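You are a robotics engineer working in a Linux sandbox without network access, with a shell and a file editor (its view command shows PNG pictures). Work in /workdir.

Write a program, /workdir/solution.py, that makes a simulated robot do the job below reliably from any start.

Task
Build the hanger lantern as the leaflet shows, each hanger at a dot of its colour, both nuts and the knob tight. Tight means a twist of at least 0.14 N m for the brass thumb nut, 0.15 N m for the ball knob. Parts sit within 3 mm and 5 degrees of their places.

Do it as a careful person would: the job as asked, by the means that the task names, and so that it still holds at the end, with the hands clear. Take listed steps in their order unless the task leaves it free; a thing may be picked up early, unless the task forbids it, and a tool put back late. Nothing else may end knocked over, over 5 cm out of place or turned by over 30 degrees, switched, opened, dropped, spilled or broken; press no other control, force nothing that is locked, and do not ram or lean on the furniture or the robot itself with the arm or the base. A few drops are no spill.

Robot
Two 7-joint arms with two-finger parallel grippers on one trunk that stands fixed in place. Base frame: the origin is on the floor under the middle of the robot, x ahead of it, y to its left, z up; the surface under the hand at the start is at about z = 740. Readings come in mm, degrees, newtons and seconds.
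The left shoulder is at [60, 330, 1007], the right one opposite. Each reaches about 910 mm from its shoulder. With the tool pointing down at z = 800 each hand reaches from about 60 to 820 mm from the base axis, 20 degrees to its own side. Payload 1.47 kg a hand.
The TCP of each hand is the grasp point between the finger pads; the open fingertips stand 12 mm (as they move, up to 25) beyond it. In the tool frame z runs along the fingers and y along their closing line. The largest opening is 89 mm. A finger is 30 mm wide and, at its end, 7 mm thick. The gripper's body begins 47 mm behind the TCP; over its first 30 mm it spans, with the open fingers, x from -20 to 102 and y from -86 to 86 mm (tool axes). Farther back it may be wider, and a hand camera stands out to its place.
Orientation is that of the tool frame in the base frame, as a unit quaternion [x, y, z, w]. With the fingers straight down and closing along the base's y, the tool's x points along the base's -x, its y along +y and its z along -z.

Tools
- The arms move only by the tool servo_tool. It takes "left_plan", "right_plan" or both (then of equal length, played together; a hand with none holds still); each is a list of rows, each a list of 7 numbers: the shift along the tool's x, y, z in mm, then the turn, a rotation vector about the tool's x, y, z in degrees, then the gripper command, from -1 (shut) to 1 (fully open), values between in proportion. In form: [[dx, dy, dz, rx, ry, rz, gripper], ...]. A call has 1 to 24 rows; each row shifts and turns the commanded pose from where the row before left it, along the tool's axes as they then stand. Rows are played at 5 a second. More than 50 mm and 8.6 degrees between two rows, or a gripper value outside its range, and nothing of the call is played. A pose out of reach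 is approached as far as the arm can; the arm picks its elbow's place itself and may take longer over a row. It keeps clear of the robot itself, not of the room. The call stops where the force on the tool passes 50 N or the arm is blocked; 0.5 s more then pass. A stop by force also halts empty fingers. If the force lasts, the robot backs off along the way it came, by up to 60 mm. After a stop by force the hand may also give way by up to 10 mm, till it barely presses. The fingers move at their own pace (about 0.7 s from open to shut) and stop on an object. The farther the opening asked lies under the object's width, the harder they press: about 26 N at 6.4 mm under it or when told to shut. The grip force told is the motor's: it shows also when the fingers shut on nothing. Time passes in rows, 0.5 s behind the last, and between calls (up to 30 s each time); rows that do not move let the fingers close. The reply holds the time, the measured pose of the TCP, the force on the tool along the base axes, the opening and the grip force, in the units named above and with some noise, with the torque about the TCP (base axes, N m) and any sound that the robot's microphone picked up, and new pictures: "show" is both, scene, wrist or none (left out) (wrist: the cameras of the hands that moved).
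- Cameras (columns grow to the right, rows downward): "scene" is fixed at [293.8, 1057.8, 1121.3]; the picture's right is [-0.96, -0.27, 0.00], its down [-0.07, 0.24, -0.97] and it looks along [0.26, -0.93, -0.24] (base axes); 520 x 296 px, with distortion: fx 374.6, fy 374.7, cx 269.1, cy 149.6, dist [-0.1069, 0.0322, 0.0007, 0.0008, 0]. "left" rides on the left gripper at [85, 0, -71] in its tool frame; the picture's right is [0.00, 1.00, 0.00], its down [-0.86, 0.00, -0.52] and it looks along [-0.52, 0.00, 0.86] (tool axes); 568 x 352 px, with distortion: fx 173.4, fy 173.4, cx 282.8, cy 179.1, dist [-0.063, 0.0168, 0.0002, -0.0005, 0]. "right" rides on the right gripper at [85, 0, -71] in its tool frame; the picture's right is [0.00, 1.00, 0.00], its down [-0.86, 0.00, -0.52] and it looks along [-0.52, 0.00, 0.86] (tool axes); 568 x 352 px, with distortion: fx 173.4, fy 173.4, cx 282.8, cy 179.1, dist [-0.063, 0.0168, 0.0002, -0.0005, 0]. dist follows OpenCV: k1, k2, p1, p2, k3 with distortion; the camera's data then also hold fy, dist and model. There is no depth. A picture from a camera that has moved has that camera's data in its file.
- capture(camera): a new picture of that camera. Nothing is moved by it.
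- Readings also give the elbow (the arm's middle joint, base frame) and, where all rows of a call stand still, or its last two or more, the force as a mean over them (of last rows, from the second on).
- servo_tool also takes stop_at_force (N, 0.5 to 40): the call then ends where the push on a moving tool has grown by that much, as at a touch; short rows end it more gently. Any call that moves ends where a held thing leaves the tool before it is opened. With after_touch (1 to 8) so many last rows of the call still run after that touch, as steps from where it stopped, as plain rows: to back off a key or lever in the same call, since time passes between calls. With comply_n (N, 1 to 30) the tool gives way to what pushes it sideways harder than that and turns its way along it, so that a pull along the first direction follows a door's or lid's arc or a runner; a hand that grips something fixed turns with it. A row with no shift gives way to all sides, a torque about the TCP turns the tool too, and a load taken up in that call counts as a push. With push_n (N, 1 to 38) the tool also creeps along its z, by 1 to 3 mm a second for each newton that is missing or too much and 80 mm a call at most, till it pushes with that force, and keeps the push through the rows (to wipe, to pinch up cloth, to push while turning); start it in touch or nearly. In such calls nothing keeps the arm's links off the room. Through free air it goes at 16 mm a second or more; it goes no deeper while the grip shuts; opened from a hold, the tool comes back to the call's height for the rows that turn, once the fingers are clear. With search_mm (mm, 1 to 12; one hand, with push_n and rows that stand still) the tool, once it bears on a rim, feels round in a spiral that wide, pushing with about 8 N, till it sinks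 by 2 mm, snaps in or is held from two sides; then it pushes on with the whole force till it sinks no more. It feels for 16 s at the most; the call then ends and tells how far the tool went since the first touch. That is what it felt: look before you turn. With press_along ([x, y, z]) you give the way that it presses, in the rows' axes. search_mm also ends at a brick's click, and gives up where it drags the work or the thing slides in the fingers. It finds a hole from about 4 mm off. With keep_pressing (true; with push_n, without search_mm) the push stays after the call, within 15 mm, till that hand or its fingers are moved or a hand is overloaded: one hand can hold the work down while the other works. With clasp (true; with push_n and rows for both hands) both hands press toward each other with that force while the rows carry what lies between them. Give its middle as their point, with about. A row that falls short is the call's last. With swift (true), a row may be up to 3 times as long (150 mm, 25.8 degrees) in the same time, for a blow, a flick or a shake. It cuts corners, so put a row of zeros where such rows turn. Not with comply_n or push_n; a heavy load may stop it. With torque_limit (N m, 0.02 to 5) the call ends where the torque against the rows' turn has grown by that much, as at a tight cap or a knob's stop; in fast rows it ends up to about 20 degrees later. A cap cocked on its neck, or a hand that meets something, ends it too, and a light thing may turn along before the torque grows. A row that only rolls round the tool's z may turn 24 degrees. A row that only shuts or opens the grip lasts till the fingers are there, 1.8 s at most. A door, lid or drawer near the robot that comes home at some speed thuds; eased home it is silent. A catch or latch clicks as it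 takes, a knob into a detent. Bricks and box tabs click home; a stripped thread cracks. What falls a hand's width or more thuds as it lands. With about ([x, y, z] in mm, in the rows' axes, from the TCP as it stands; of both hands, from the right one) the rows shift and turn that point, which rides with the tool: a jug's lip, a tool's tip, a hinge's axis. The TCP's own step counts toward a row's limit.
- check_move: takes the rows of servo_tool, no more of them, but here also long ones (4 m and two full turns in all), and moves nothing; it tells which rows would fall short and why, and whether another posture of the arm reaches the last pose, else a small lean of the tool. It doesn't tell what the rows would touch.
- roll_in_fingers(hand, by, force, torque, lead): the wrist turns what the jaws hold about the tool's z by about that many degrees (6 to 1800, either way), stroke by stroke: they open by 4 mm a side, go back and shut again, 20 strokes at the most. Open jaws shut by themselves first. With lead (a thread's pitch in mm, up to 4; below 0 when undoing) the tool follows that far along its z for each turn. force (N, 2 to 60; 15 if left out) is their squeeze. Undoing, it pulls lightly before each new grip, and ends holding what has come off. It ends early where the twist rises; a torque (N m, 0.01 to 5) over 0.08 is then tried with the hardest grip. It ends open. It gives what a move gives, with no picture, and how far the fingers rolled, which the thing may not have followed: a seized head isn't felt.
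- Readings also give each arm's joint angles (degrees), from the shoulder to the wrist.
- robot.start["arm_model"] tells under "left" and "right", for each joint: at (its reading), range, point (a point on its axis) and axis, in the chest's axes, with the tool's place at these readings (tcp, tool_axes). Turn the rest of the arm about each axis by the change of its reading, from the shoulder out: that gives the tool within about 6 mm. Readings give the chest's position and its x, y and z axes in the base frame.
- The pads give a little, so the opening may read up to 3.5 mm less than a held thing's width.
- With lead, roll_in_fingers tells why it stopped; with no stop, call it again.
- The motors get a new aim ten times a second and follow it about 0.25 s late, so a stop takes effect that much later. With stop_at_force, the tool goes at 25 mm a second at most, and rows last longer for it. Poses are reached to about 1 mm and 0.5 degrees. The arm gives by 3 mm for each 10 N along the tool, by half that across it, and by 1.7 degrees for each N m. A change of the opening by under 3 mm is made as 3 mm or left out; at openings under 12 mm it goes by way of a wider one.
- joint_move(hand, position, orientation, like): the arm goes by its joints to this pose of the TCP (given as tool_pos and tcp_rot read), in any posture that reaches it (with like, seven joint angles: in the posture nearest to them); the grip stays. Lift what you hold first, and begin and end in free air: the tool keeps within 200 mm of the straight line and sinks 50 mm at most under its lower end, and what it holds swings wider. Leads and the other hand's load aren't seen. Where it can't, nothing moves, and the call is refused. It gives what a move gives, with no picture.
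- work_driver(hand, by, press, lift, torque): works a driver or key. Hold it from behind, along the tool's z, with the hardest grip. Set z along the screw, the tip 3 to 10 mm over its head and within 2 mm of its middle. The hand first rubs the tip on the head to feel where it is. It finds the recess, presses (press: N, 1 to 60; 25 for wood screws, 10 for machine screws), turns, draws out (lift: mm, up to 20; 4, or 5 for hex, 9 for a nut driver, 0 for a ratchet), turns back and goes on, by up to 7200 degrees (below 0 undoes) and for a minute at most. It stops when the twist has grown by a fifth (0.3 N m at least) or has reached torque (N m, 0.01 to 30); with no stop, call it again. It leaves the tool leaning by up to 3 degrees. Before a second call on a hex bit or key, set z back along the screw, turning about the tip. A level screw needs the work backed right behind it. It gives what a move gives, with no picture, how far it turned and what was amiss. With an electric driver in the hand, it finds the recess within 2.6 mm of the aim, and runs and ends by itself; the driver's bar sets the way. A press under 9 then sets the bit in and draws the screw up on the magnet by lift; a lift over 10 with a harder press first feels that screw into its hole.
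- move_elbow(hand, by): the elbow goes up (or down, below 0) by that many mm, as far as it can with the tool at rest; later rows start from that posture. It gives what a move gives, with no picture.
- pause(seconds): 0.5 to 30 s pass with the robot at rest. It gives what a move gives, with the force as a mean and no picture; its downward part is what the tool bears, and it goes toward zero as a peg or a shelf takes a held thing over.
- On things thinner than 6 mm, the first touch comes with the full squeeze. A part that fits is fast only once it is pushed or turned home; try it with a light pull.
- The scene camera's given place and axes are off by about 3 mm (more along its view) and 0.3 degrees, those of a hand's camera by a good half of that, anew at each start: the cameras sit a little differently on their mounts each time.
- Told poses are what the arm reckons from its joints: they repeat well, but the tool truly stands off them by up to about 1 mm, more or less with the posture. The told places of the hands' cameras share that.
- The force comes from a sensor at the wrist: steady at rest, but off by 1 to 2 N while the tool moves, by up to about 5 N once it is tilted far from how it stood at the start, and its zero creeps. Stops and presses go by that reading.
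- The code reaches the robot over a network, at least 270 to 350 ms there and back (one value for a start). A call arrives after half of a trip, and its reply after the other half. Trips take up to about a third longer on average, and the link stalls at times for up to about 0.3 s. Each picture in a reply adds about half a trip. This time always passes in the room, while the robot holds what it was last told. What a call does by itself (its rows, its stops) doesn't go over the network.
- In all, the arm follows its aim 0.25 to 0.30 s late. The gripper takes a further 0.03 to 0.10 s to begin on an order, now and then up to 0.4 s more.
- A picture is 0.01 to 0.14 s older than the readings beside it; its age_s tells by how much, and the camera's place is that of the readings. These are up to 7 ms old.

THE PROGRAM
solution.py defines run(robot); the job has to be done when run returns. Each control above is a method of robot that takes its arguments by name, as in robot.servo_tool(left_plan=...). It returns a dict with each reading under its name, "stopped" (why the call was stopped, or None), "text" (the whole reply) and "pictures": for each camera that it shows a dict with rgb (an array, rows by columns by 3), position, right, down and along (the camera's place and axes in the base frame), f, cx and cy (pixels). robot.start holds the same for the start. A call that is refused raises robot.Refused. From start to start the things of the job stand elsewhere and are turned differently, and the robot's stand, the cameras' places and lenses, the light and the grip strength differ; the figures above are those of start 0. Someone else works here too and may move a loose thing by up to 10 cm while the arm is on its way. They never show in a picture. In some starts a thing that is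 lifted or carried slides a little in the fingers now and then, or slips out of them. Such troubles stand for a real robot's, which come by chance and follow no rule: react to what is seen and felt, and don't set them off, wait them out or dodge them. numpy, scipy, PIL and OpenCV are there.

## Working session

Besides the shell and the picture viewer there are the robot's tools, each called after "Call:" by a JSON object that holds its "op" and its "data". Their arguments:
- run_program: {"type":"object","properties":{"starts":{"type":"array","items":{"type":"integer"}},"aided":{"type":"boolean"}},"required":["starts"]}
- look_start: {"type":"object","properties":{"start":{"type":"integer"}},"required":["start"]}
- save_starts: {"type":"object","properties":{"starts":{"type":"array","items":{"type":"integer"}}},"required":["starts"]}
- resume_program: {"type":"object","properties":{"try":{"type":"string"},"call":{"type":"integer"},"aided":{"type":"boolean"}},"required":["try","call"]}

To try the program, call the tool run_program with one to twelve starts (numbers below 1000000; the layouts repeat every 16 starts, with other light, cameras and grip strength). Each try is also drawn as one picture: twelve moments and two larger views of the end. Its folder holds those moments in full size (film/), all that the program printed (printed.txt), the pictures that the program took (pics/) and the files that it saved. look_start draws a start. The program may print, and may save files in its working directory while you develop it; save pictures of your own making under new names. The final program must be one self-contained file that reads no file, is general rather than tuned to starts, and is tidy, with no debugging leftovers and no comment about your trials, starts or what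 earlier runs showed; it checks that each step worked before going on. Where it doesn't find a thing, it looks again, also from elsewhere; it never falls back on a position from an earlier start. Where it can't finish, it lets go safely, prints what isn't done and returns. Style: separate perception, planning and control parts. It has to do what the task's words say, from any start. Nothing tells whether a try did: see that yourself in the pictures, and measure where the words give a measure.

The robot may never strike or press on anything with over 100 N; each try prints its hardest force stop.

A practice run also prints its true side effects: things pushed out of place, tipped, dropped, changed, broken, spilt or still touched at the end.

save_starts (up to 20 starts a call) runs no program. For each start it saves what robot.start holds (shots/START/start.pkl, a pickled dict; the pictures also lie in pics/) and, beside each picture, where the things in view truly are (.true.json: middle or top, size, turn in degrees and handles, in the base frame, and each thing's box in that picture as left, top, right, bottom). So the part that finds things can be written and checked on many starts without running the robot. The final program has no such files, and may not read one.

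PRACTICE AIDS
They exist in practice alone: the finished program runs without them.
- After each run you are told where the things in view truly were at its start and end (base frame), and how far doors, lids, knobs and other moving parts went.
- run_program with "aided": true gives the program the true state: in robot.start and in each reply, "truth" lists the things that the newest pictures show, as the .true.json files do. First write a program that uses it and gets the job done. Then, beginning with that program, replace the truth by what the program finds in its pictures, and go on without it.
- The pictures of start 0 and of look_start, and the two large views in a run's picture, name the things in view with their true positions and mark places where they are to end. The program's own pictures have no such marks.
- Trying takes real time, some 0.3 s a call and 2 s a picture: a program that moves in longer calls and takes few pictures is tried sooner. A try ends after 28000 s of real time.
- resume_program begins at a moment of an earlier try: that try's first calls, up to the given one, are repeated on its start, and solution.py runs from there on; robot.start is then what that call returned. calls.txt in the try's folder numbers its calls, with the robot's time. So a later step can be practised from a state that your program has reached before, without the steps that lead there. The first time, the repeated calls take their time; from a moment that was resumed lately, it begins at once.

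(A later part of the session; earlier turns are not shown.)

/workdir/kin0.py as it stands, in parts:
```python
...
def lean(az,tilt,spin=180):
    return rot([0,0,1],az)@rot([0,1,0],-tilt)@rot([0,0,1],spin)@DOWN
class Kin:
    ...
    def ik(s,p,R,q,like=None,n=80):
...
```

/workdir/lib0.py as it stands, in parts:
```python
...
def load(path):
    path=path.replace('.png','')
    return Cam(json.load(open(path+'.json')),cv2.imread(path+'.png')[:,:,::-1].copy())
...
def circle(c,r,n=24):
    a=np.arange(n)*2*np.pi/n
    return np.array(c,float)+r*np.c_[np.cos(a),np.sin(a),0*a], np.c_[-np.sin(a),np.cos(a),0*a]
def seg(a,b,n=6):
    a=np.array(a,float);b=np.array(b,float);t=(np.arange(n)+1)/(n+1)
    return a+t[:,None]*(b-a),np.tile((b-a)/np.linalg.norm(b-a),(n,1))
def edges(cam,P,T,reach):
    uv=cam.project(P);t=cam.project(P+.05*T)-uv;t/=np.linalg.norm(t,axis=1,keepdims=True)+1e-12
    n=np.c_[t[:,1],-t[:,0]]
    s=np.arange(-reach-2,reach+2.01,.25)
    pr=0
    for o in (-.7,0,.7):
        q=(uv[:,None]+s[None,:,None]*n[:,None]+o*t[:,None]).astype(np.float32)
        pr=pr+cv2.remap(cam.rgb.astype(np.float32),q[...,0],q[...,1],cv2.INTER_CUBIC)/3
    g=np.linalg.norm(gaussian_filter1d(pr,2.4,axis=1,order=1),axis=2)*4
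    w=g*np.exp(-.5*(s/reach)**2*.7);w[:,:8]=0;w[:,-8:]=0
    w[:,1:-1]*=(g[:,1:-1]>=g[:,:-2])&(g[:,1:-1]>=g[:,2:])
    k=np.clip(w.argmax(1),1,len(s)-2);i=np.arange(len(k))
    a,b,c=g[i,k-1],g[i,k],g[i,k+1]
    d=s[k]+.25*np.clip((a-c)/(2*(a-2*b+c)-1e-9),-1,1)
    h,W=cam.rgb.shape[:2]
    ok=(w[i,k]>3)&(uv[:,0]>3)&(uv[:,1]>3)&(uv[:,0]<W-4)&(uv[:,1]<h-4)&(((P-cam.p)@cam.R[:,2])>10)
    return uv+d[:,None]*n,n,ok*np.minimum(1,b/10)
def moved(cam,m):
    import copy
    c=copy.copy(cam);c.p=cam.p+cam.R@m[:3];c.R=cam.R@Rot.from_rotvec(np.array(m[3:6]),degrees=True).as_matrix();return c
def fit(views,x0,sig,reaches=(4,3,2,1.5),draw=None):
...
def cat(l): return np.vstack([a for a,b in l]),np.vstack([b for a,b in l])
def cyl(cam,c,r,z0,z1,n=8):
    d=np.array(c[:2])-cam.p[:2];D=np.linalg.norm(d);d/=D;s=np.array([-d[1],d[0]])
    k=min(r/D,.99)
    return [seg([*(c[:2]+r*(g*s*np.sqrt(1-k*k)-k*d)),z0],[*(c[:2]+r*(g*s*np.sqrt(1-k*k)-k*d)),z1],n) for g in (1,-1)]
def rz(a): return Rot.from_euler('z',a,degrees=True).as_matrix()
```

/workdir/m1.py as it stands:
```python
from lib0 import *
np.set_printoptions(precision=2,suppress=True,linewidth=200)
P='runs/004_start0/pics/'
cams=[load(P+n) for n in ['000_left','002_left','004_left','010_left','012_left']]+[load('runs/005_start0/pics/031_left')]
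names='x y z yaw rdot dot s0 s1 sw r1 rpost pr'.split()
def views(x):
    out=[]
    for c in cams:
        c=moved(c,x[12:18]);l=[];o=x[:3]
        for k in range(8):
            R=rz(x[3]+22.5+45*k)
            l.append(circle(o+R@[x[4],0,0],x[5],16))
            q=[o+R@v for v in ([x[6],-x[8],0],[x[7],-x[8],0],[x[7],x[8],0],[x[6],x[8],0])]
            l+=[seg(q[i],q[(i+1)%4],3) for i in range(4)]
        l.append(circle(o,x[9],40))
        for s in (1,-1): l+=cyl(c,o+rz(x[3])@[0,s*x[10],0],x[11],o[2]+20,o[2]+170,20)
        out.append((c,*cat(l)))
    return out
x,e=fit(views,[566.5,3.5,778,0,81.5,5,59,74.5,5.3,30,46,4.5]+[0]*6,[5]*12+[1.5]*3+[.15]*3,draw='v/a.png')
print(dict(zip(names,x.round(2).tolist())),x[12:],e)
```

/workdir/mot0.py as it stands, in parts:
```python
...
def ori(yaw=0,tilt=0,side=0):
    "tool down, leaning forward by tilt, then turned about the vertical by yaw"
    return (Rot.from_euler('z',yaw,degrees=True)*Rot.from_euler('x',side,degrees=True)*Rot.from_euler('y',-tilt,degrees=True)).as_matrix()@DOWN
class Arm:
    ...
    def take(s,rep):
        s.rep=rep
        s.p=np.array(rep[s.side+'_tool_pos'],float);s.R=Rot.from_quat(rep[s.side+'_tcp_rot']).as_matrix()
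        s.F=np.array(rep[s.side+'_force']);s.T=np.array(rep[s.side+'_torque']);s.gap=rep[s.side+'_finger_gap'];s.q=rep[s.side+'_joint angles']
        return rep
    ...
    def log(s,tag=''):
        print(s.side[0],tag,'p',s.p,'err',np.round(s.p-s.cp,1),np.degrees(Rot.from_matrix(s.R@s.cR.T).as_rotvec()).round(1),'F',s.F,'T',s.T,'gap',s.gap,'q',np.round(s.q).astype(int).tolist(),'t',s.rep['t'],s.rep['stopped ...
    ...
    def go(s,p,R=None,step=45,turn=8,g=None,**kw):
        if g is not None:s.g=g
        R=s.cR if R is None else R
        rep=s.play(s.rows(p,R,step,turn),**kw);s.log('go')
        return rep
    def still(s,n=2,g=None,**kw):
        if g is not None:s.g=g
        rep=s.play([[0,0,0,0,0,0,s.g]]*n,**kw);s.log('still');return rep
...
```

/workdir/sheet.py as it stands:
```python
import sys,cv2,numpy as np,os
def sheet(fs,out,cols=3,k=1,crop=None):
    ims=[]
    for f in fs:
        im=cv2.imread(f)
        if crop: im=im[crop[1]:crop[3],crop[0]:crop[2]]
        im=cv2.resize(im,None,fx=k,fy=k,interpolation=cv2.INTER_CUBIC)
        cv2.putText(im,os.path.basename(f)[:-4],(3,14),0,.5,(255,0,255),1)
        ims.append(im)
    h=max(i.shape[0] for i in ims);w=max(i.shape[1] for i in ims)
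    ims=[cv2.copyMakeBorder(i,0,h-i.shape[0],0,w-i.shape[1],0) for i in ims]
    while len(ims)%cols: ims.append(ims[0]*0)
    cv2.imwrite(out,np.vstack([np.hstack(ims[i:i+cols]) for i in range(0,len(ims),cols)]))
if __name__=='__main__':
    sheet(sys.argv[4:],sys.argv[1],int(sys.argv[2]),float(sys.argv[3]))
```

View /workdir/v/a.png

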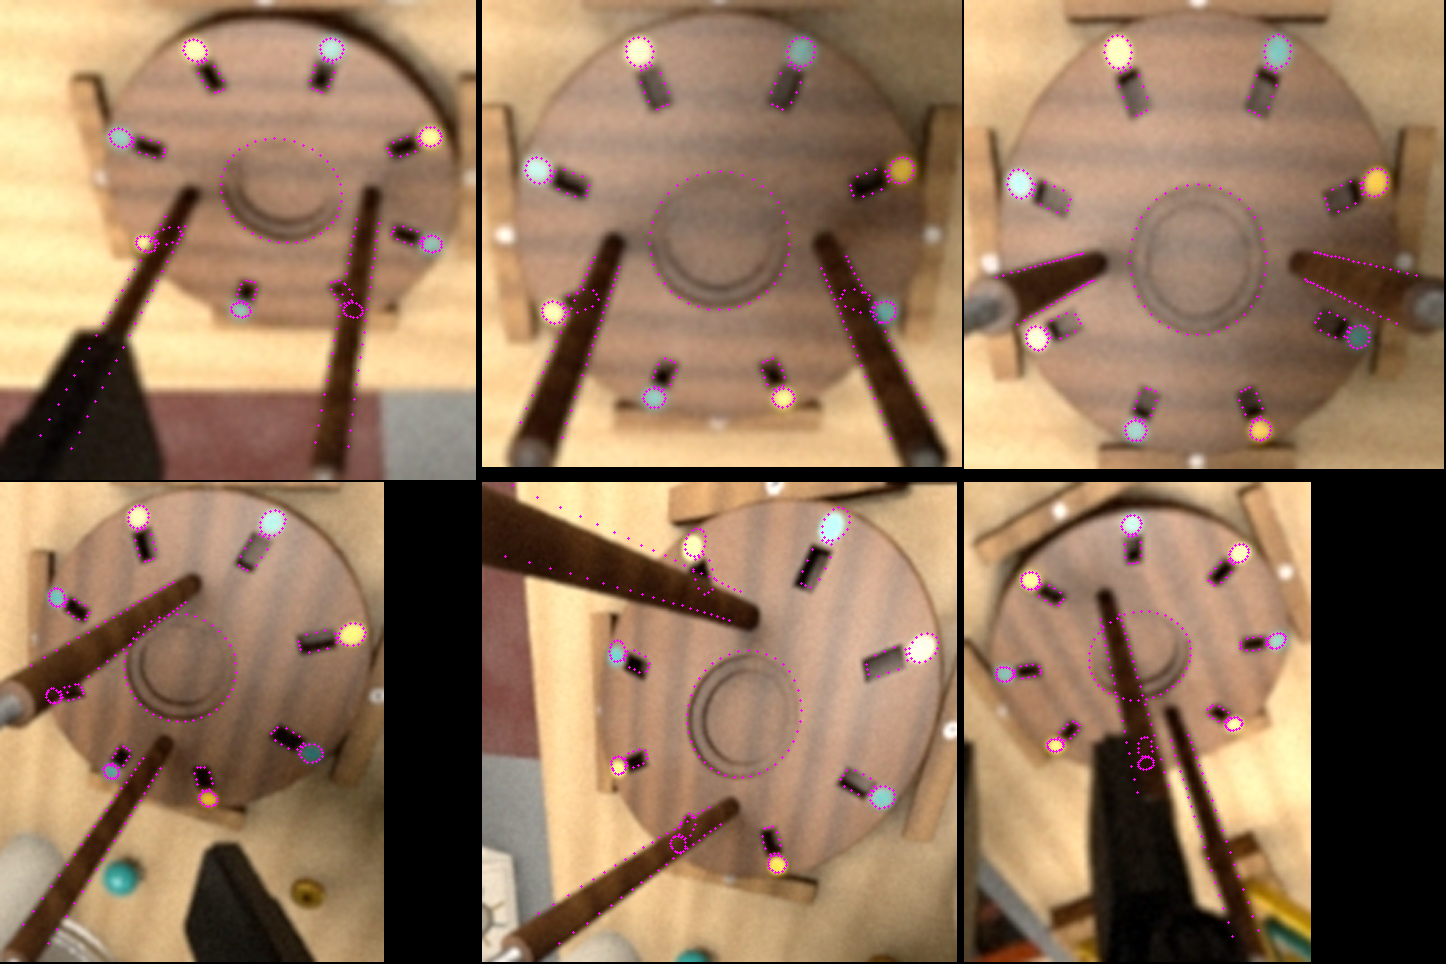

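```bash
cd /workdir
sed -i 's/pr=pr+cv2.remap(cam.rgb.astype(np.float32),/pr=pr+cv2.remap(lin(cam),/; s/w=g\*np.exp(-.5\*(s\/reach)\*\*2\*.7)/sc=(np.abs(pr).mean((1,2))[:,None]\/255+.01)**(-.545)\/2.2;g=g*sc;w=g*np.exp(-.5*(s\/reach)**2*.7)/' lib0.py
cat >> lib0.py <<'EOF'
_l={}
def lin(c):
    if id(c.rgb) not in _l:_l[id(c.rgb)]=(255*(c.rgb/255.)**2.2).astype(np.float32)
    return _l[id(c.rgb)]
EOF
sed -i "s/,'012_left'\]/]/" m1.py; python3 m1.py
cat >> mot0.py <<'EOF'
from kin0 import Kin,lean,rot
np.set_printoptions(precision=1,suppress=True,linewidth=200)
def jm(A,p,R,seed=None):
    robot=A.r;K=Kin(robot.start,A.side) if 'arm_model' in robot.start else Kin(pickle.load(open('/workdir/shots/0/start.pkl','rb')),A.side)
    q,e=K.ik(np.array(p,float),R,seed or [30,10,0,100,0,60,0]);print('ik',q,round(e,1))
    A.take(robot.joint_move(hand=A.side,position=list(map(float,p)),orientation=Rot.from_matrix(R).as_quat().tolist(),like=q.tolist()))
    A.cp=np.array(p,float);A.cR=R;A.log('jm')
EOF
cat > solution.py <<'EOF'
import sys; sys.path.insert(0,'/workdir')
from mot0 import *
def run(robot):
    L=Arm(robot,'left');Rr=Arm(robot,'right')
    def v(A,p,R):
        A.go(p,R);A.still(2,show='wrist')
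    L.go([480,200,1100],ori())
    jm(L,[500,150,1100],lean(-20,0))
    v(L,[540,4,1040],lean(-30,10))
    v(L,[567,50,1025],lean(-20,20))
    v(L,[520,20,1030],lean(-20,45))
    v(L,[500,100,1020],lean(-60,60))
    v(L,[500,120,930],lean(-60,60))
    v(L,[530,110,850],lean(-70,55))
    L.go([530,160,900],lean(-50,40))
    v(L,[560,175,810],lean(0,30))
    v(L,[575,175,800],lean(0,0,120))
    v(L,[506,222,795],lean(0,0,120))
    v(L,[490,222,790],lean(0,30))
    v(L,[381,244,795],lean(0,0))
    v(L,[381,244,795],lean(-20,20))
    L.go([400,280,880],lean(0,0))
    v(L,[434,399,865],lean(0,0))
    v(L,[434,399,865],lean(0,0,100))
    v(L,[434,399,865],lean(0,0,260))
    v(L,[434,399,860],lean(0,30))
    v(L,[642,353,820],lean(0,0))
    v(L,[642,353,820],lean(0,30))
    v(L,[642,353,820],lean(0,0,250))
    L.go([640,330,930],lean(0,20))
    v(L,[667,210,920],lean(0,10))
    v(L,[667,210,920],lean(0,45))
    L.go([500,200,950],lean(-20,20))
    v(L,[425,74,900],lean(-30,0))
    v(L,[425,74,900],lean(-30,30))
    L.go([500,350,1100],lean(0,0))
EOF
```

```text
{'x': 567.08, 'y': 4.24, 'z': 778.46, 'yaw': 0.16, 'rdot': 82.07, 'dot': 4.78, 's0': 59.55, 's1': 76.93, 'sw': 5.21, 'r1': 30.64, 'rpost': 45.89, 'pr': 5.9} [-0.13  0.25 -1.86 -0.17  0.21  0.15] 0.13295126611117655
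```

Call:
{"op": "run_program", "data": {"starts": [0]}}

```text
start 0: the program ran to its end; ended at 103 s after 53 calls; force stops 0; side effects: none; picture: runs/006_start0/film.png
truly, at the start (base frame, mm): battery candle middle [425.0, 74.0, 799.0], turned -23.0 degrees; frosted sleeve middle [667.0, 210.0, 816.0], turned -90.0 degrees; wooden bead middle [405.0, 138.0, 757.0], turned 82.0 degrees; wooden bead middle [381.0, 244.0, 757.0], turned -171.0 degrees; slotted disc middle [434.0, 399.0, 790.0], turned -18.0 degrees; yellow hanger middle [453.0, -220.0, 877.0], turned 0.0 degrees; teal hanger middle [453.0, -275.0, 877.0], turned 0.0 degrees; yellow hanger middle [453.0, -330.0, 877.0], turned 0.0 degrees; teal hanger middle [453.0, -385.0, 877.0], turned 0.0 degrees; yellow hanger middle [593.0, -220.0, 877.0], turned 0.0 degrees; teal hanger middle [593.0, -275.0, 877.0], turned 0.0 degrees; yellow hanger middle [593.0, -330.0, 877.0], turned 0.0 degrees; teal hanger middle [593.0, -385.0, 877.0], turned 0.0 degrees; tin lid middle [642.0, 353.0, 766.0], turned -90.0 degrees; brass thumb nut middle [506.0, 222.0, 755.0], turned 137.0 degrees; brass thumb nut middle [464.0, 144.0, 755.0], turned -61.0 degrees
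truly, at the end (base frame, mm): battery candle middle [425.0, 74.0, 799.0], turned -23.0 degrees; frosted sleeve middle [675.0, 206.0, 816.0], turned -88.0 degrees; wooden bead middle [405.0, 138.0, 757.0], turned 82.0 degrees; wooden bead middle [381.0, 244.0, 757.0], turned -171.0 degrees; slotted disc middle [434.0, 399.0, 790.0], turned -18.0 degrees; yellow hanger middle [453.0, -220.0, 877.0], turned 0.0 degrees; teal hanger middle [453.0, -275.0, 877.0], turned 0.0 degrees; yellow hanger middle [453.0, -330.0, 877.0], turned 0.0 degrees; teal hanger middle [453.0, -385.0, 877.0], turned 0.0 degrees; yellow hanger middle [593.0, -220.0, 877.0], turned 0.0 degrees; teal hanger middle [593.0, -275.0, 877.0], turned 0.0 degrees; yellow hanger middle [593.0, -330.0, 877.0], turned 0.0 degrees; teal hanger middle [593.0, -385.0, 877.0], turned 0.0 degrees; tin lid middle [642.0, 353.0, 766.0], turned -90.0 degrees; brass thumb nut middle [506.0, 222.0, 755.0], turned 137.0 degrees; brass thumb nut middle [464.0, 144.0, 755.0], turned -61.0 degrees
2 
l still p [642.3 352.8 820.1] err [ 0.3 -0.2  0.1] [-0.1 -0.1  0.3] F [ 0.   0.  -0.3] T [ 0. -0.  0.] gap 88.7 q [143, -39, -138, 98, -31, 55, 18] t 74.5 
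l go p [641.7 352.9 820.9] err [-0.3 -0.1  0.9] [-0.1 -0.3  0.2] F [-0.7 -0.8 -0.1] T [ 0.1 -0.1  0.1] gap 88.7 q [145, -27, -153, 123, -59, 6, 44] t 76.3 
l still p [641.9 353.1 820.3] err [-0.1  0.1  0.3] [-0.2 -0.   0.2] F [-0.6 -0.7 -0.3] T [ 0.1 -0.1  0.1] gap 88.7 q [145, -27, -153, 123, -59, 6, 44] t 77.6 
l go p [641.6 352.6 819.9] err [-0.4 -0.4 -0.1] [ 0.  -0.3  0.3] F [-0.2  0.1 -0.2] T [-0.  -0.1  0. ] gap 88.7 q [147, -37, -144, 99, -26, 53, 85] t 80.6 
l still p [641.6 352.7 820.1] err [-0.4 -0.3  0.1] [ 0.1 -0.3  0. ] F [-0.2  0.5 -0.3] T [-0.1 -0.1  0. ] gap 88.7 q [147, -37, -144, 99, -26, 53, 85] t 81.8 
l go p [640.1 330.5 930.4] err [0.1 0.5 0.4] [-0.  -0.   0.1] F [-0.7 -0.3 -0.4] T [ 0.1 -0.1  0. ] gap 88.7 q [124, -20, -121, 116, -30, 36, 20] t 84.8 
l go p [667.4 211.4 920.1] err [0.4 1.4 0.1] [-0.1  0.   0.2] F [-0.5 -0.3  0. ] T [ 0.  -0.1  0. ] gap 88.7 q [150, -34, -128, 94, -35, 57, 33] t 87.1 
l still p [667.8 210.3 920.5] err [0.8 0.3 0.5] [-0.1  0.   0.2] F [-0.3  0.1  0. ] T [ 0.  -0.1  0. ] gap 88.7 q [151, -34, -128, 94, -35, 57, 33] t 89.2 
l go p [667.1 209.8 919.9] err [ 0.1 -0.2 -0.1] [-0.  -0.   0.1] F [-0.9 -1.2 -0.1] T [ 0.1 -0.1  0.1] gap 88.7 q [153, -20, -143, 118, -90, 14, 87] t 91.4 
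l still p [667.4 209.7 919.9] err [ 0.4 -0.3 -0.1] [ 0.1 -0.   0. ] F [-1.  -1.1  0.1] T [ 0.1 -0.1  0.1] gap 88.7 q [153, -20, -143, 118, -90, 14, 87] t 92.6 
l go p [499.6 199.4 950.2] err [-0.4 -0.6  0.2] [ 0.2 -0.1  0.3] F [-0.5 -0.7 -0.3] T [ 0.1 -0.1  0. ] gap 88.7 q [82, -29, -63, 138, -40, 41, 26] t 94.7 
l go p [425.6  74.5 899.9] err [ 0.6  0.5 -0.1] [0.  0.1 0.2] F [-0.3  0.2 -0.4] T [-0.  -0.1 -0. ] gap 88.7 q [128, -11, -91, 128, -14, 53, 16] t 96.3 
l still p [425.4  73.7 900.1] err [ 0.4 -0.3  0.1] [-0.1 -0.1  0.2] F [-0.4  0.   0.3] T [ 0.  -0.1 -0. ] gap 88.7 q [128, -11, -90, 128, -14, 53, 16] t 97.6 
l go p [425.   73.4 899.6] err [ 0.  -0.6 -0.4] [-0.  -0.1 -0.1] F [-0.5 -1.   0.1] T [ 0.1 -0.1  0.1] gap 88.7 q [82, -17, -53, 151, -55, 15, 47] t 99.4 
l still p [425.5  73.5 899.6] err [ 0.5 -0.5 -0.4] [ 0.2 -0.2  0.1] F [-0.5 -1.2 -0.3] T [ 0.1 -0.1  0.1] gap 88.7 q [82, -17, -53, 151, -54, 15, 47] t 100.7 
l go p [ 500.5  349.8 1100.3] err [ 0.5 -0.2  0.3] [ 0.  -0.2 -0.1] F [0.3 0.1 0. ] T [0. 0. 0.] gap 88.7 q [82, -27, -66, 102, -24, 90, 18] t 103.3
```

```bash
cd /workdir; ls runs/006_start0/pics/*.png | xargs -n1 basename | tr '\n' ' '; rm v/a.png; python3 sheet.py v/a.png 4 0.75 $(ls runs/006_start0/pics/*.png | tail -n +4); grep -E "go p" runs/006_start0/printed.txt | cut -c1-200 | grep -E "reach|stop"
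```

```text
000_left.png 000_right.png 000_scene.png 005_left.png 008_left.png 010_left.png 013_left.png 015_left.png 018_left.png 022_left.png 024_left.png 027_left.png 030_left.png 032_left.png 035_left.png 039_left.png 041_left.png 044_left.png 047_left.png 050_left.png 052_left.png 055_left.png 059_left.png 061_left.png 065_left.png 068_left.png 
```

View /workdir/v/a.png

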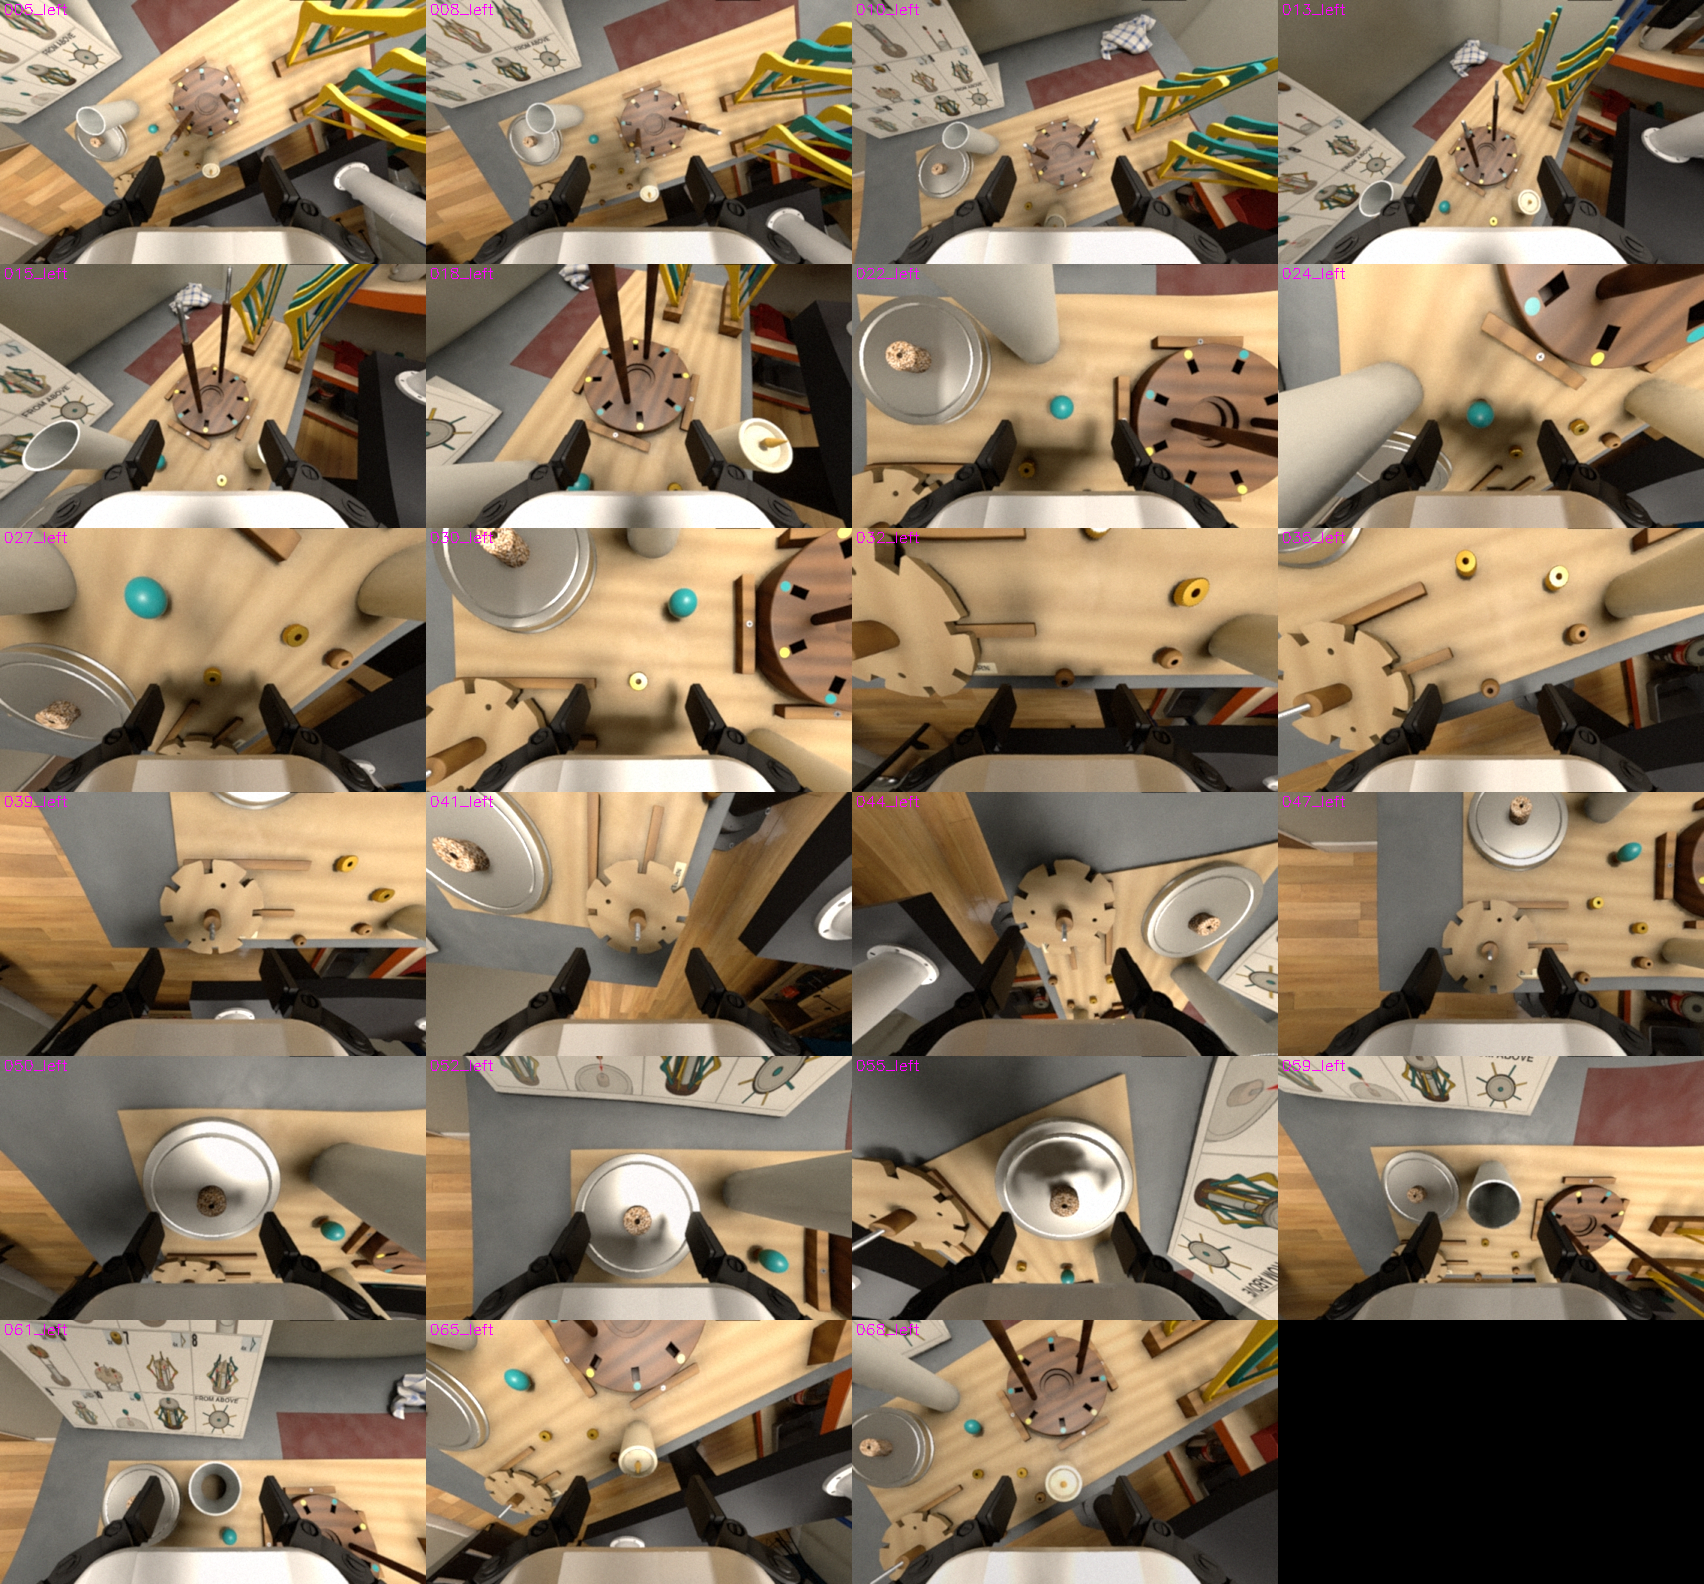

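```bash
cd /workdir; cat > m2.py <<'EOF'
from lib0 import *
import sys
np.set_printoptions(precision=2,suppress=True,linewidth=200)
L=lambda s,P='runs/006_start0/pics/':[load(P+f'{n:03d}_left') for n in s]
def run(model,cams,init,mount,free=False,draw=None,sig=3):
    names=list(init);x0=[init[k] for k in names]
    def views(x):
        d=dict(zip(names,x));m=x[len(names):] if free else mount
        return [(moved(c,m),*cat(model(moved(c,m),d))) for c in cams]
    x,e=fit(views,x0+([0]*6 if free else []),[sig]*len(x0)+([1.5]*3+[.15]*3 if free else []),draw=draw)
    print(model.__name__,dict(zip(names,x.round(2).tolist())),x[len(names):],round(e,3));return x[len(names):]
def base(c,d):
    o=np.array([d['x'],d['y'],d['z']]);l=[]
    for k in range(8):
        R=rz(d['yaw']+22.5+45*k)
        l.append(circle(o+R@[d['rdot'],0,0],d['dot'],16))
        q=[o+R@v for v in ([d['s0'],-d['sw'],0],[d['s1'],-d['sw'],0],[d['s1'],d['sw'],0],[d['s0'],d['sw'],0])]
        l+=[seg(q[i],q[(i+1)%4],3) for i in range(4)]
    l.append(circle(o,d['r1'],40));l.append(circle(o,d['R'],60));l.append(circle(o-[0,0,d['d1']],d['r2'],40))
    for s in (1,-1):
        p=o+rz(d['yaw'])@[0,s*d['rpost'],0]
        l+=cyl(c,p,d['pr'],o[2]+20,o[2]+170,20)+cyl(c,p,d['rod'],960,985,8)+[circle([*p[:2],d['zs']],d['pr'],16),circle([*p[:2],d['zt']],d['rt'],12)]
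    return l
m=run(base,L([0,5,8,10,13,15,18,22,68])+L([2,4],'runs/004_start0/pics/'),dict(x=567,y=4.2,z=778.5,yaw=0,rdot=82,dot=4.8,s0=59.5,s1=76.9,sw=5.2,r1=30.6,R=88,d1=5,r2=23.5,rpost=46,pr=5.9,rod=3,zs=953,zt=990,rt=2),None,True,'v/a.png')
def disc(c,d):
    o=np.array([d['x'],d['y'],d['z']]);l=[]
    for k in range(8):
        R=rz(d['yaw']+22.5+45*k)
        q=[o+R@v for v in ([74,-d['sw'],0],[d['s0'],-d['sw'],0],[d['s0'],d['sw'],0],[74,d['sw'],0])]
        l+=[seg(q[i],q[i+1],3) for i in range(3)]
        l+=[seg(o+R@[d['e'],d['sw'],0],o+R@rz(22.5)@[d['R'],0,0],4),seg(o+R@[d['e'],-d['sw'],0],o+R@rz(-22.5)@[d['R'],0,0],4)]
    for s in (1,-1): l.append(circle(o+rz(d['yaw'])@[s*d['rp'],0,0],d['hole'],16))
    l+=cyl(c,o,d['hub'],o[2]+3,d['zh']-2)+[circle([*o[:2],d['zh']],d['hub'],30)]+cyl(c,o,d['stud'],d['zh']+3,820)+[circle([*o[:2],d['zt']],d['stud']-.5,12)]
    return l
run(disc,L([39,41,44,47,35,32]),dict(x=434,y=399,z=765,yaw=-18,s0=59.5,sw=5.3,e=75,R=76,rp=46,hole=3.5,hub=11.5,zh=790,stud=3,zt=823),m,draw='v/b.png')
def lid(c,d):
    o=np.array([d['x'],d['y'],0])
    return [circle(o+[0,0,d['z']],d['R'],60),circle(o+[0,0,d['zc']],d['cork'],30),circle(o+[0,0,d['zc']],d['hole'],16)]+cyl(c,o,d['cork'],769,781)
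run(lid,L([22,41,44,50,52,55,47]),dict(x=642,y=353,z=764,R=80,zc=783,cork=15,hole=3.5),m,draw='v/c.png')
def nut(c,d):
    o=np.array([d['x'],d['y'],0])
    return [circle(o+[0,0,d['z']],d['R'],30),circle(o+[0,0,d['z']],d['hole'],16)]+cyl(c,o,d['R2'],750,760)
run(nut,L([22,27,30,35,39]),dict(x=506,y=222,z=761,R=9.5,hole=3,R2=10),m)
run(nut,L([27,32,35,39]),dict(x=464,y=144,z=761,R=9.5,hole=3,R2=10),m)
def bead(c,d):
    o=np.array([d['x'],d['y'],0])
    return [circle(o+[0,0,d['z']],d['R'],30),circle(o+[0,0,d['z']],d['hole'],16)]+cyl(c,o,d['R2'],755,759)
run(bead,L([27,32,35,47]),dict(x=405,y=138,z=765,R=7.5,hole=3.5,R2=10.5),m)
def sphere(c,o,r,n=40):
    v=o-c.p;D=np.linalg.norm(v);v/=D;a=np.cross(v,[0.3,1,0]);a/=np.linalg.norm(a);b=np.cross(v,a)
    t=np.arange(n)*2*np.pi/n;rr=r*np.sqrt(1-(r/D)**2)
    return o-v*r*r/D+rr*(np.cos(t)[:,None]*a+np.sin(t)[:,None]*b),-np.sin(t)[:,None]*a+np.cos(t)[:,None]*b
def knob(c,d): return [sphere(c,np.array([d['x'],d['y'],d['z']]),d['R'])]
run(knob,L([22,24,27,30,47,68]),dict(x=583,y=175,z=768,R=12),m)
def tube(c,d):
    o=np.array([d['x'],d['y'],0])
    return [circle(o+[0,0,d['z']],d['R'],40),circle(o+[0,0,d['z']],d['r'],40)]+cyl(c,o,d['R'],755,d['z']-5,20)
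run(tube,L([5,8,10,13,15]),dict(x=667,y=210,z=884,R=29,r=26),m)
run(tube,L([18,65,68,13]),dict(x=425,y=74,z=838,R=22.5,r=18.5),m,draw='v/d.png')
EOF
python3 m2.py; python3 -c "
import cv2,numpy as np
a=[cv2.imread(f'v/{n}.png') for n in 'abcd']
cv2.imwrite('v/e.png',np.vstack([a[0][482:964],a[1][:482],a[2][482:964]]))"
```

```text
Traceback (most recent call last):
  File "/workdir/m2.py", line 24, in <module>
    m=run(base,L([0,5,8,10,13,15,18,22,68])+L([2,4],'runs/004_start0/pics/'),dict(x=567,y=4.2,z=778.5,yaw=0,rdot=82,dot=4.8,s0=59.5,s1=76.9,sw=5.2,r1=30.6,R=88,d1=5,r2=23.5,rpost=46,pr=5.9,rod=3,zs=953,zt=990,rt=2),None,True,'v/a.png')
  File "/workdir/m2.py", line 10, in run
    x,e=fit(views,x0+([0]*6 if free else []),[sig]*len(x0)+([1.5]*3+[.15]*3 if free else []),draw=draw)
        ~~~^^^^^^^^^^^^^^^^^^^^^^^^^^^^^^^^^^^^^^^^^^^^^^^^^^^^^^^^^^^^^^^^^^^^^^^^^^^^^^^^^^^^^^^^^^^^
  File "/workdir/lib0.py", line 89, in fit
    for p in uv: cv2.circle(im,tuple(((p-lo+.5)*k).astype(int)),1,(255,0,255),-1)
                 ~~~~~~~~~~^^^^^^^^^^^^^^^^^^^^^^^^^^^^^^^^^^^^^^^^^^^^^^^^^^^^^^
cv2.error: OpenCV(4.12.0) :-1: error: (-5:Bad argument) in function 'circle'
> Overload resolution failed:
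>  - Can't parse 'center'. Sequence item with index 0 has a wrong type
>  - Can't parse 'center'. Sequence item with index 0 has a wrong type

[ WARN:0@0.077] global loadsave.cpp:275 findDecoder imread_('v/c.png'): can't open/read file: check file path/integrity
[ WARN:0@0.077] global loadsave.cpp:275 findDecoder imread_('v/d.png'): can't open/read file: check file path/integrity
Traceback (most recent call last):
  File "<string>", line 4, in <module>
    cv2.imwrite('v/e.png',np.vstack([a[0][482:964],a[1][:482],a[2][482:964]]))
                                                              ~~~~^^^^^^^^^
TypeError: 'NoneType' object is not subscriptable
```

View /workdir/v/e.png

```text
The path /workdir/v/e.png does not exist. Please provide a valid path.
```

```bash
cd /workdir; sed -i 's/for p in uv: cv2.circle/for p in np.clip(uv,-999,999): cv2.circle/' lib0.py; python3 m2.py; python3 -c "
import cv2,numpy as np
a=[cv2.imread(f'v/{n}.png') for n in 'abcd']
cv2.imwrite('v/e.png',np.vstack([a[0][482:964],a[1][:482],a[2][482:964]]))"
```

```text
base {'x': 567.89, 'y': 4.91, 'z': 776.89, 'yaw': -0.03, 'rdot': 81.96, 'dot': 4.73, 's0': 59.48, 's1': 76.97, 'sw': 5.22, 'r1': 30.4, 'R': 88.63, 'd1': 10.42, 'r2': 21.42, 'rpost': 45.85, 'pr': 5.9, 'rod': 3.0, 'zs': 954.19, 'zt': 990.42, 'rt': 1.47} [ 1.34 -0.32  0.04 -0.22  0.03  0.27] 0.279
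disc {'x': 433.93, 'y': 399.75, 'z': 765.14, 'yaw': -17.85, 's0': 59.61, 'sw': 6.39, 'e': 74.83, 'R': 75.91, 'rp': 43.61, 'hole': 3.51, 'hub': 11.5, 'zh': 789.68, 'stud': 4.74, 'zt': 822.83} [] 0.415
lid {'x': 642.91, 'y': 352.31, 'z': 764.9, 'R': 78.7, 'zc': 782.01, 'cork': 15.64, 'hole': 3.17} [] 0.413
nut {'x': 505.79, 'y': 220.31, 'z': 759.75, 'R': 8.8, 'hole': 3.18, 'R2': 8.78} [] 0.369
nut {'x': 463.66, 'y': 143.84, 'z': 761.52, 'R': 8.88, 'hole': 3.13, 'R2': 9.92} [] 0.322
bead {'x': 405.66, 'y': 137.21, 'z': 764.6, 'R': 6.87, 'hole': 3.43, 'R2': 10.48} [] 0.198
knob {'x': 584.13, 'y': 175.96, 'z': 767.24, 'R': 12.59} [] 0.42
tube {'x': 666.58, 'y': 208.85, 'z': 883.87, 'R': 29.77, 'r': 26.79} [] 0.279
tube {'x': 424.5, 'y': 73.05, 'z': 836.67, 'R': 22.27, 'r': 17.19} [] 0.384
```

View /workdir/v/e.png

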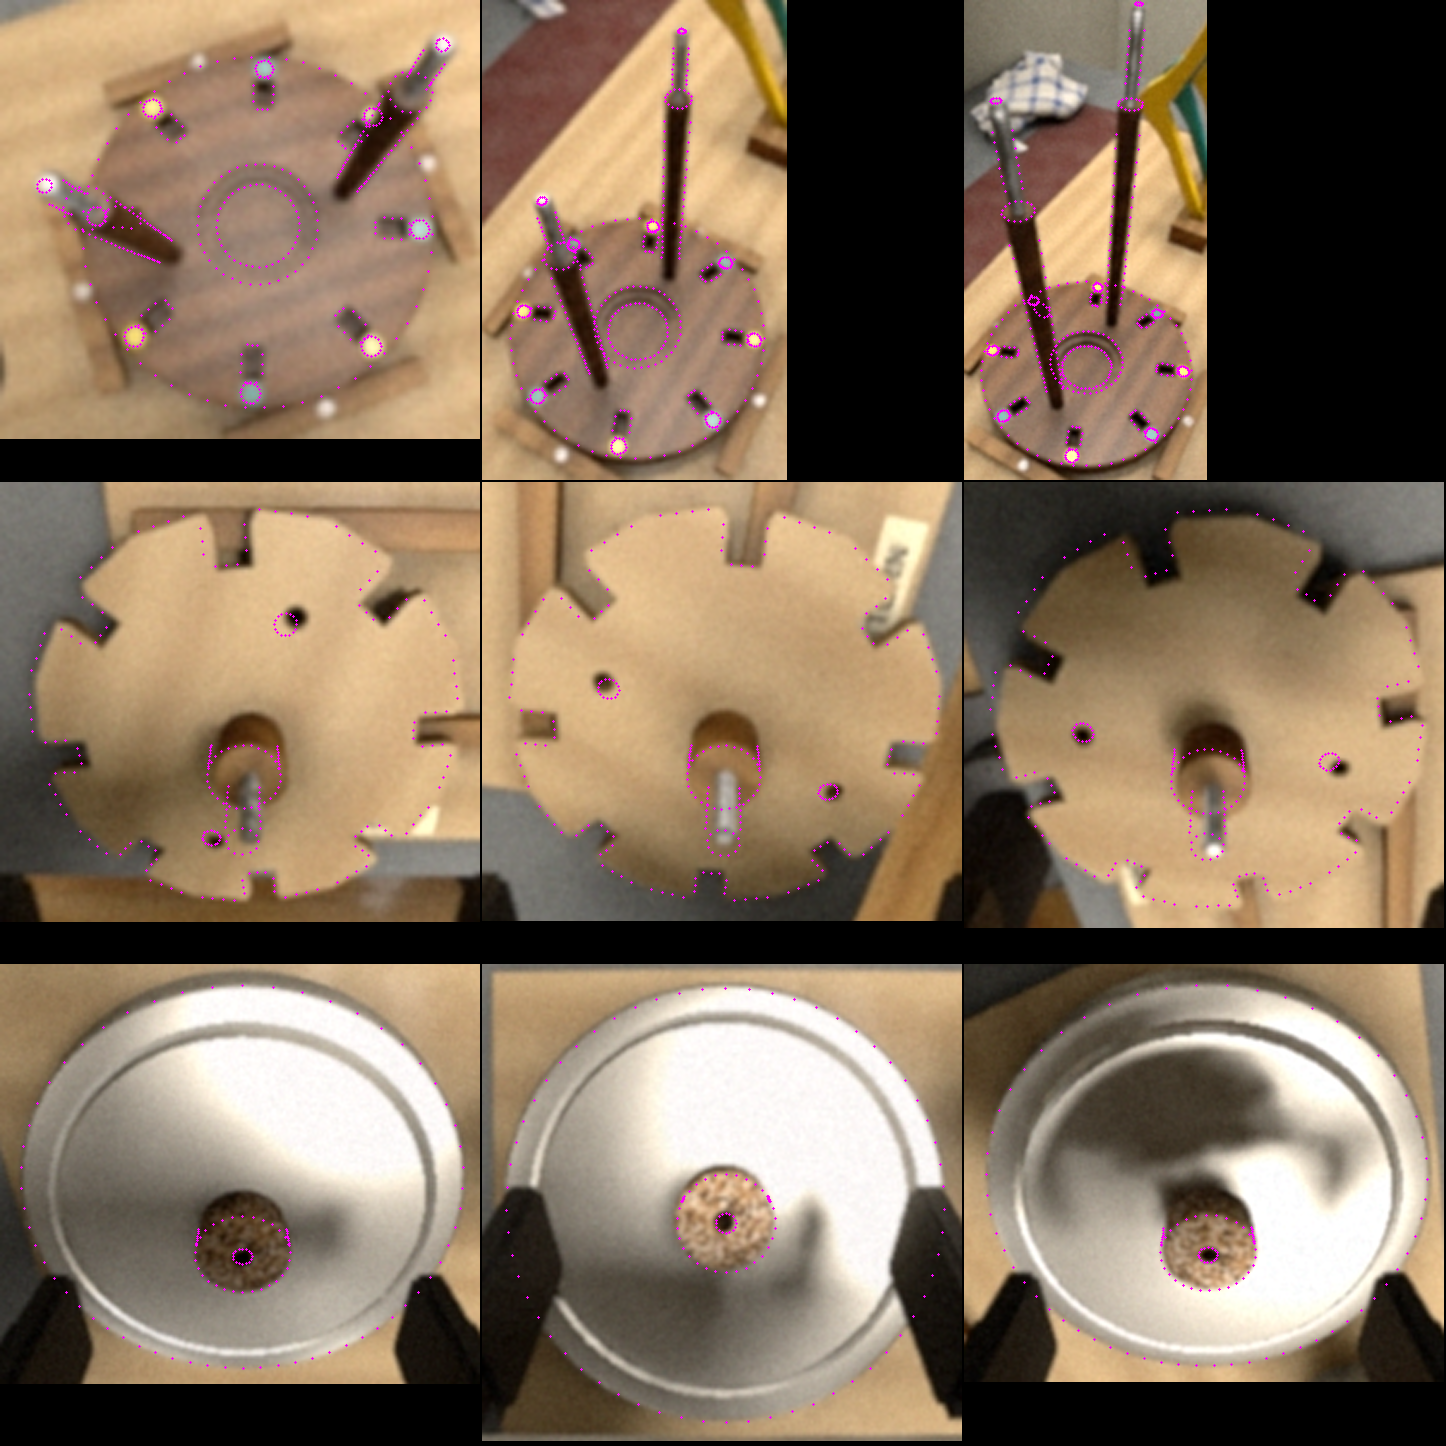

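```bash
cd /workdir; cat > m3.py <<'EOF'
from lib0 import *
np.set_printoptions(precision=2,suppress=True,linewidth=200)
L=lambda s,P='runs/006_start0/pics/':[load(P+f'{n:03d}_left') for n in s]
def base(c,o,yaw,posts=True):
    l=[]
    for k in range(8):
        R=rz(yaw+22.5+45*k)
        l.append(circle(o+R@[82,0,0],4.8,16))
        q=[o+R@v for v in ([59.5,-5.25,0],[77,-5.25,0],[77,5.25,0],[59.5,5.25,0])]
        l+=[seg(q[i],q[(i+1)%4],3) for i in range(4)]
    for s in (1,-1):
        p=o+rz(yaw)@[0,s*46,0]
        if posts:l+=cyl(c,p,5.9,o[2]+20,o[2]+170,20)+cyl(c,p,3,o[2]+182,o[2]+205,8)
    return cat(l)
cams=L([0,5,8,10,13,15,18,22,68])+L([2,4,10],'runs/004_start0/pics/')+L([31],'runs/005_start0/pics/')
for c in cams:
    x,e=fit(lambda x:[(c,*base(c,x[:3],x[3],False))],[567,4,778,0],[3,3,3,1],reaches=(3,3,2,1.5))
    y,e2=fit(lambda m:[(moved(c,m),*base(moved(c,m),np.array([567,4,778.]),0))],[*((np.array([567,4,778])-x[:3])@c.R),0,0,0],[30]*3+[3]*3,reaches=(3,3,2,1.5))
    print(c.p,c.R[:,2],'base',x,round(e,2),'cam',y,round(e2,2))
EOF
python3 m3.py
```

```text
[ 368.7   88.1 1115.1] [ 0.52  0.   -0.86] base [566.76   2.87 776.41   0.23] 0.13 cam [-0.81 -0.26 -2.08 -0.25  0.3   0.28] 0.12
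[ 601.8  -31.6 1123.9] [-0.31  0.18 -0.93] base [567.81   5.19 776.25   0.22] 0.12 cam [ 1.93 -0.31 -1.75 -0.18 -0.13  0.19] 0.11
[ 618.9   31.4 1121. ] [-0.18  0.06 -0.98] base [568.41   5.14 776.3    0.22] 0.11 cam [ 1.31  0.23 -1.46 -0.14  0.02  0.23] 0.11
[ 529.2   16.8 1139.8] [ 0.23 -0.09 -0.97] base [569.45   5.27 777.34   0.33] 0.14 cam [ 1.56  1.07 -1.   -0.09  0.12  0.33] 0.14
[ 491.1  115.3 1129.1] [ 0.24 -0.41 -0.88] base [569.8    5.06 778.53   0.3 ] 0.12 cam [1.99 1.02 0.08 0.04 0.18 0.28] 0.11
[ 490.5  135.6 1038.7] [ 0.24 -0.42 -0.88] base [570.05   5.4  777.53   0.33] 0.12 cam [ 2.01 -0.13 -0.71 -0.04  0.24  0.29] 0.1
[527.2 118.7 960.4] [ 0.14 -0.38 -0.91] base [569.91   5.42 777.18   0.29] 0.1 cam [ 2.22 -0.68 -0.64 -0.01  0.22  0.28] 0.11
[598.1 174.6 913.7] [-0.02 -0.   -1.  ] base [568.91   5.88 776.62   0.17] 0.18 cam [ 2.25  1.35 -2.35 -0.01 -0.25  0.19] 0.14
[ 458.8   54.3 1003.2] [-0.01  0.01 -1.  ] base [569.38   6.8  776.67   0.32] 0.13 cam [ 2.49  1.15 -1.1   0.1   0.09  0.35] 0.13
[ 475.2    0.2 1100.8] [ 0.52 -0.   -0.86] base [566.75   2.9  776.76   0.23] 0.14 cam [-0.19 -0.53 -1.18 -0.23  0.14  0.31] 0.12
[ 553.2    0.3 1099.7] [ 0.52 -0.   -0.85] base [566.96   2.84 776.6    0.17] 0.16 cam [-0.82  0.06 -1.43 -0.13  0.22  0.3 ] 0.16
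[ 516.8  -84.  1038.8] [ 0.44  0.51 -0.74] base [569.22   4.3  776.91   0.28] 0.15 cam [ 1.2  -0.59 -2.15 -0.17 -0.05  0.37] 0.14
[ 602.3  193.  1100.5] [-0.26 -0.45 -0.86] base [566.27   5.26 776.22   0.14] 0.11 cam [ 0.42  1.37 -0.96  0.    0.13  0.16] 0.12
```

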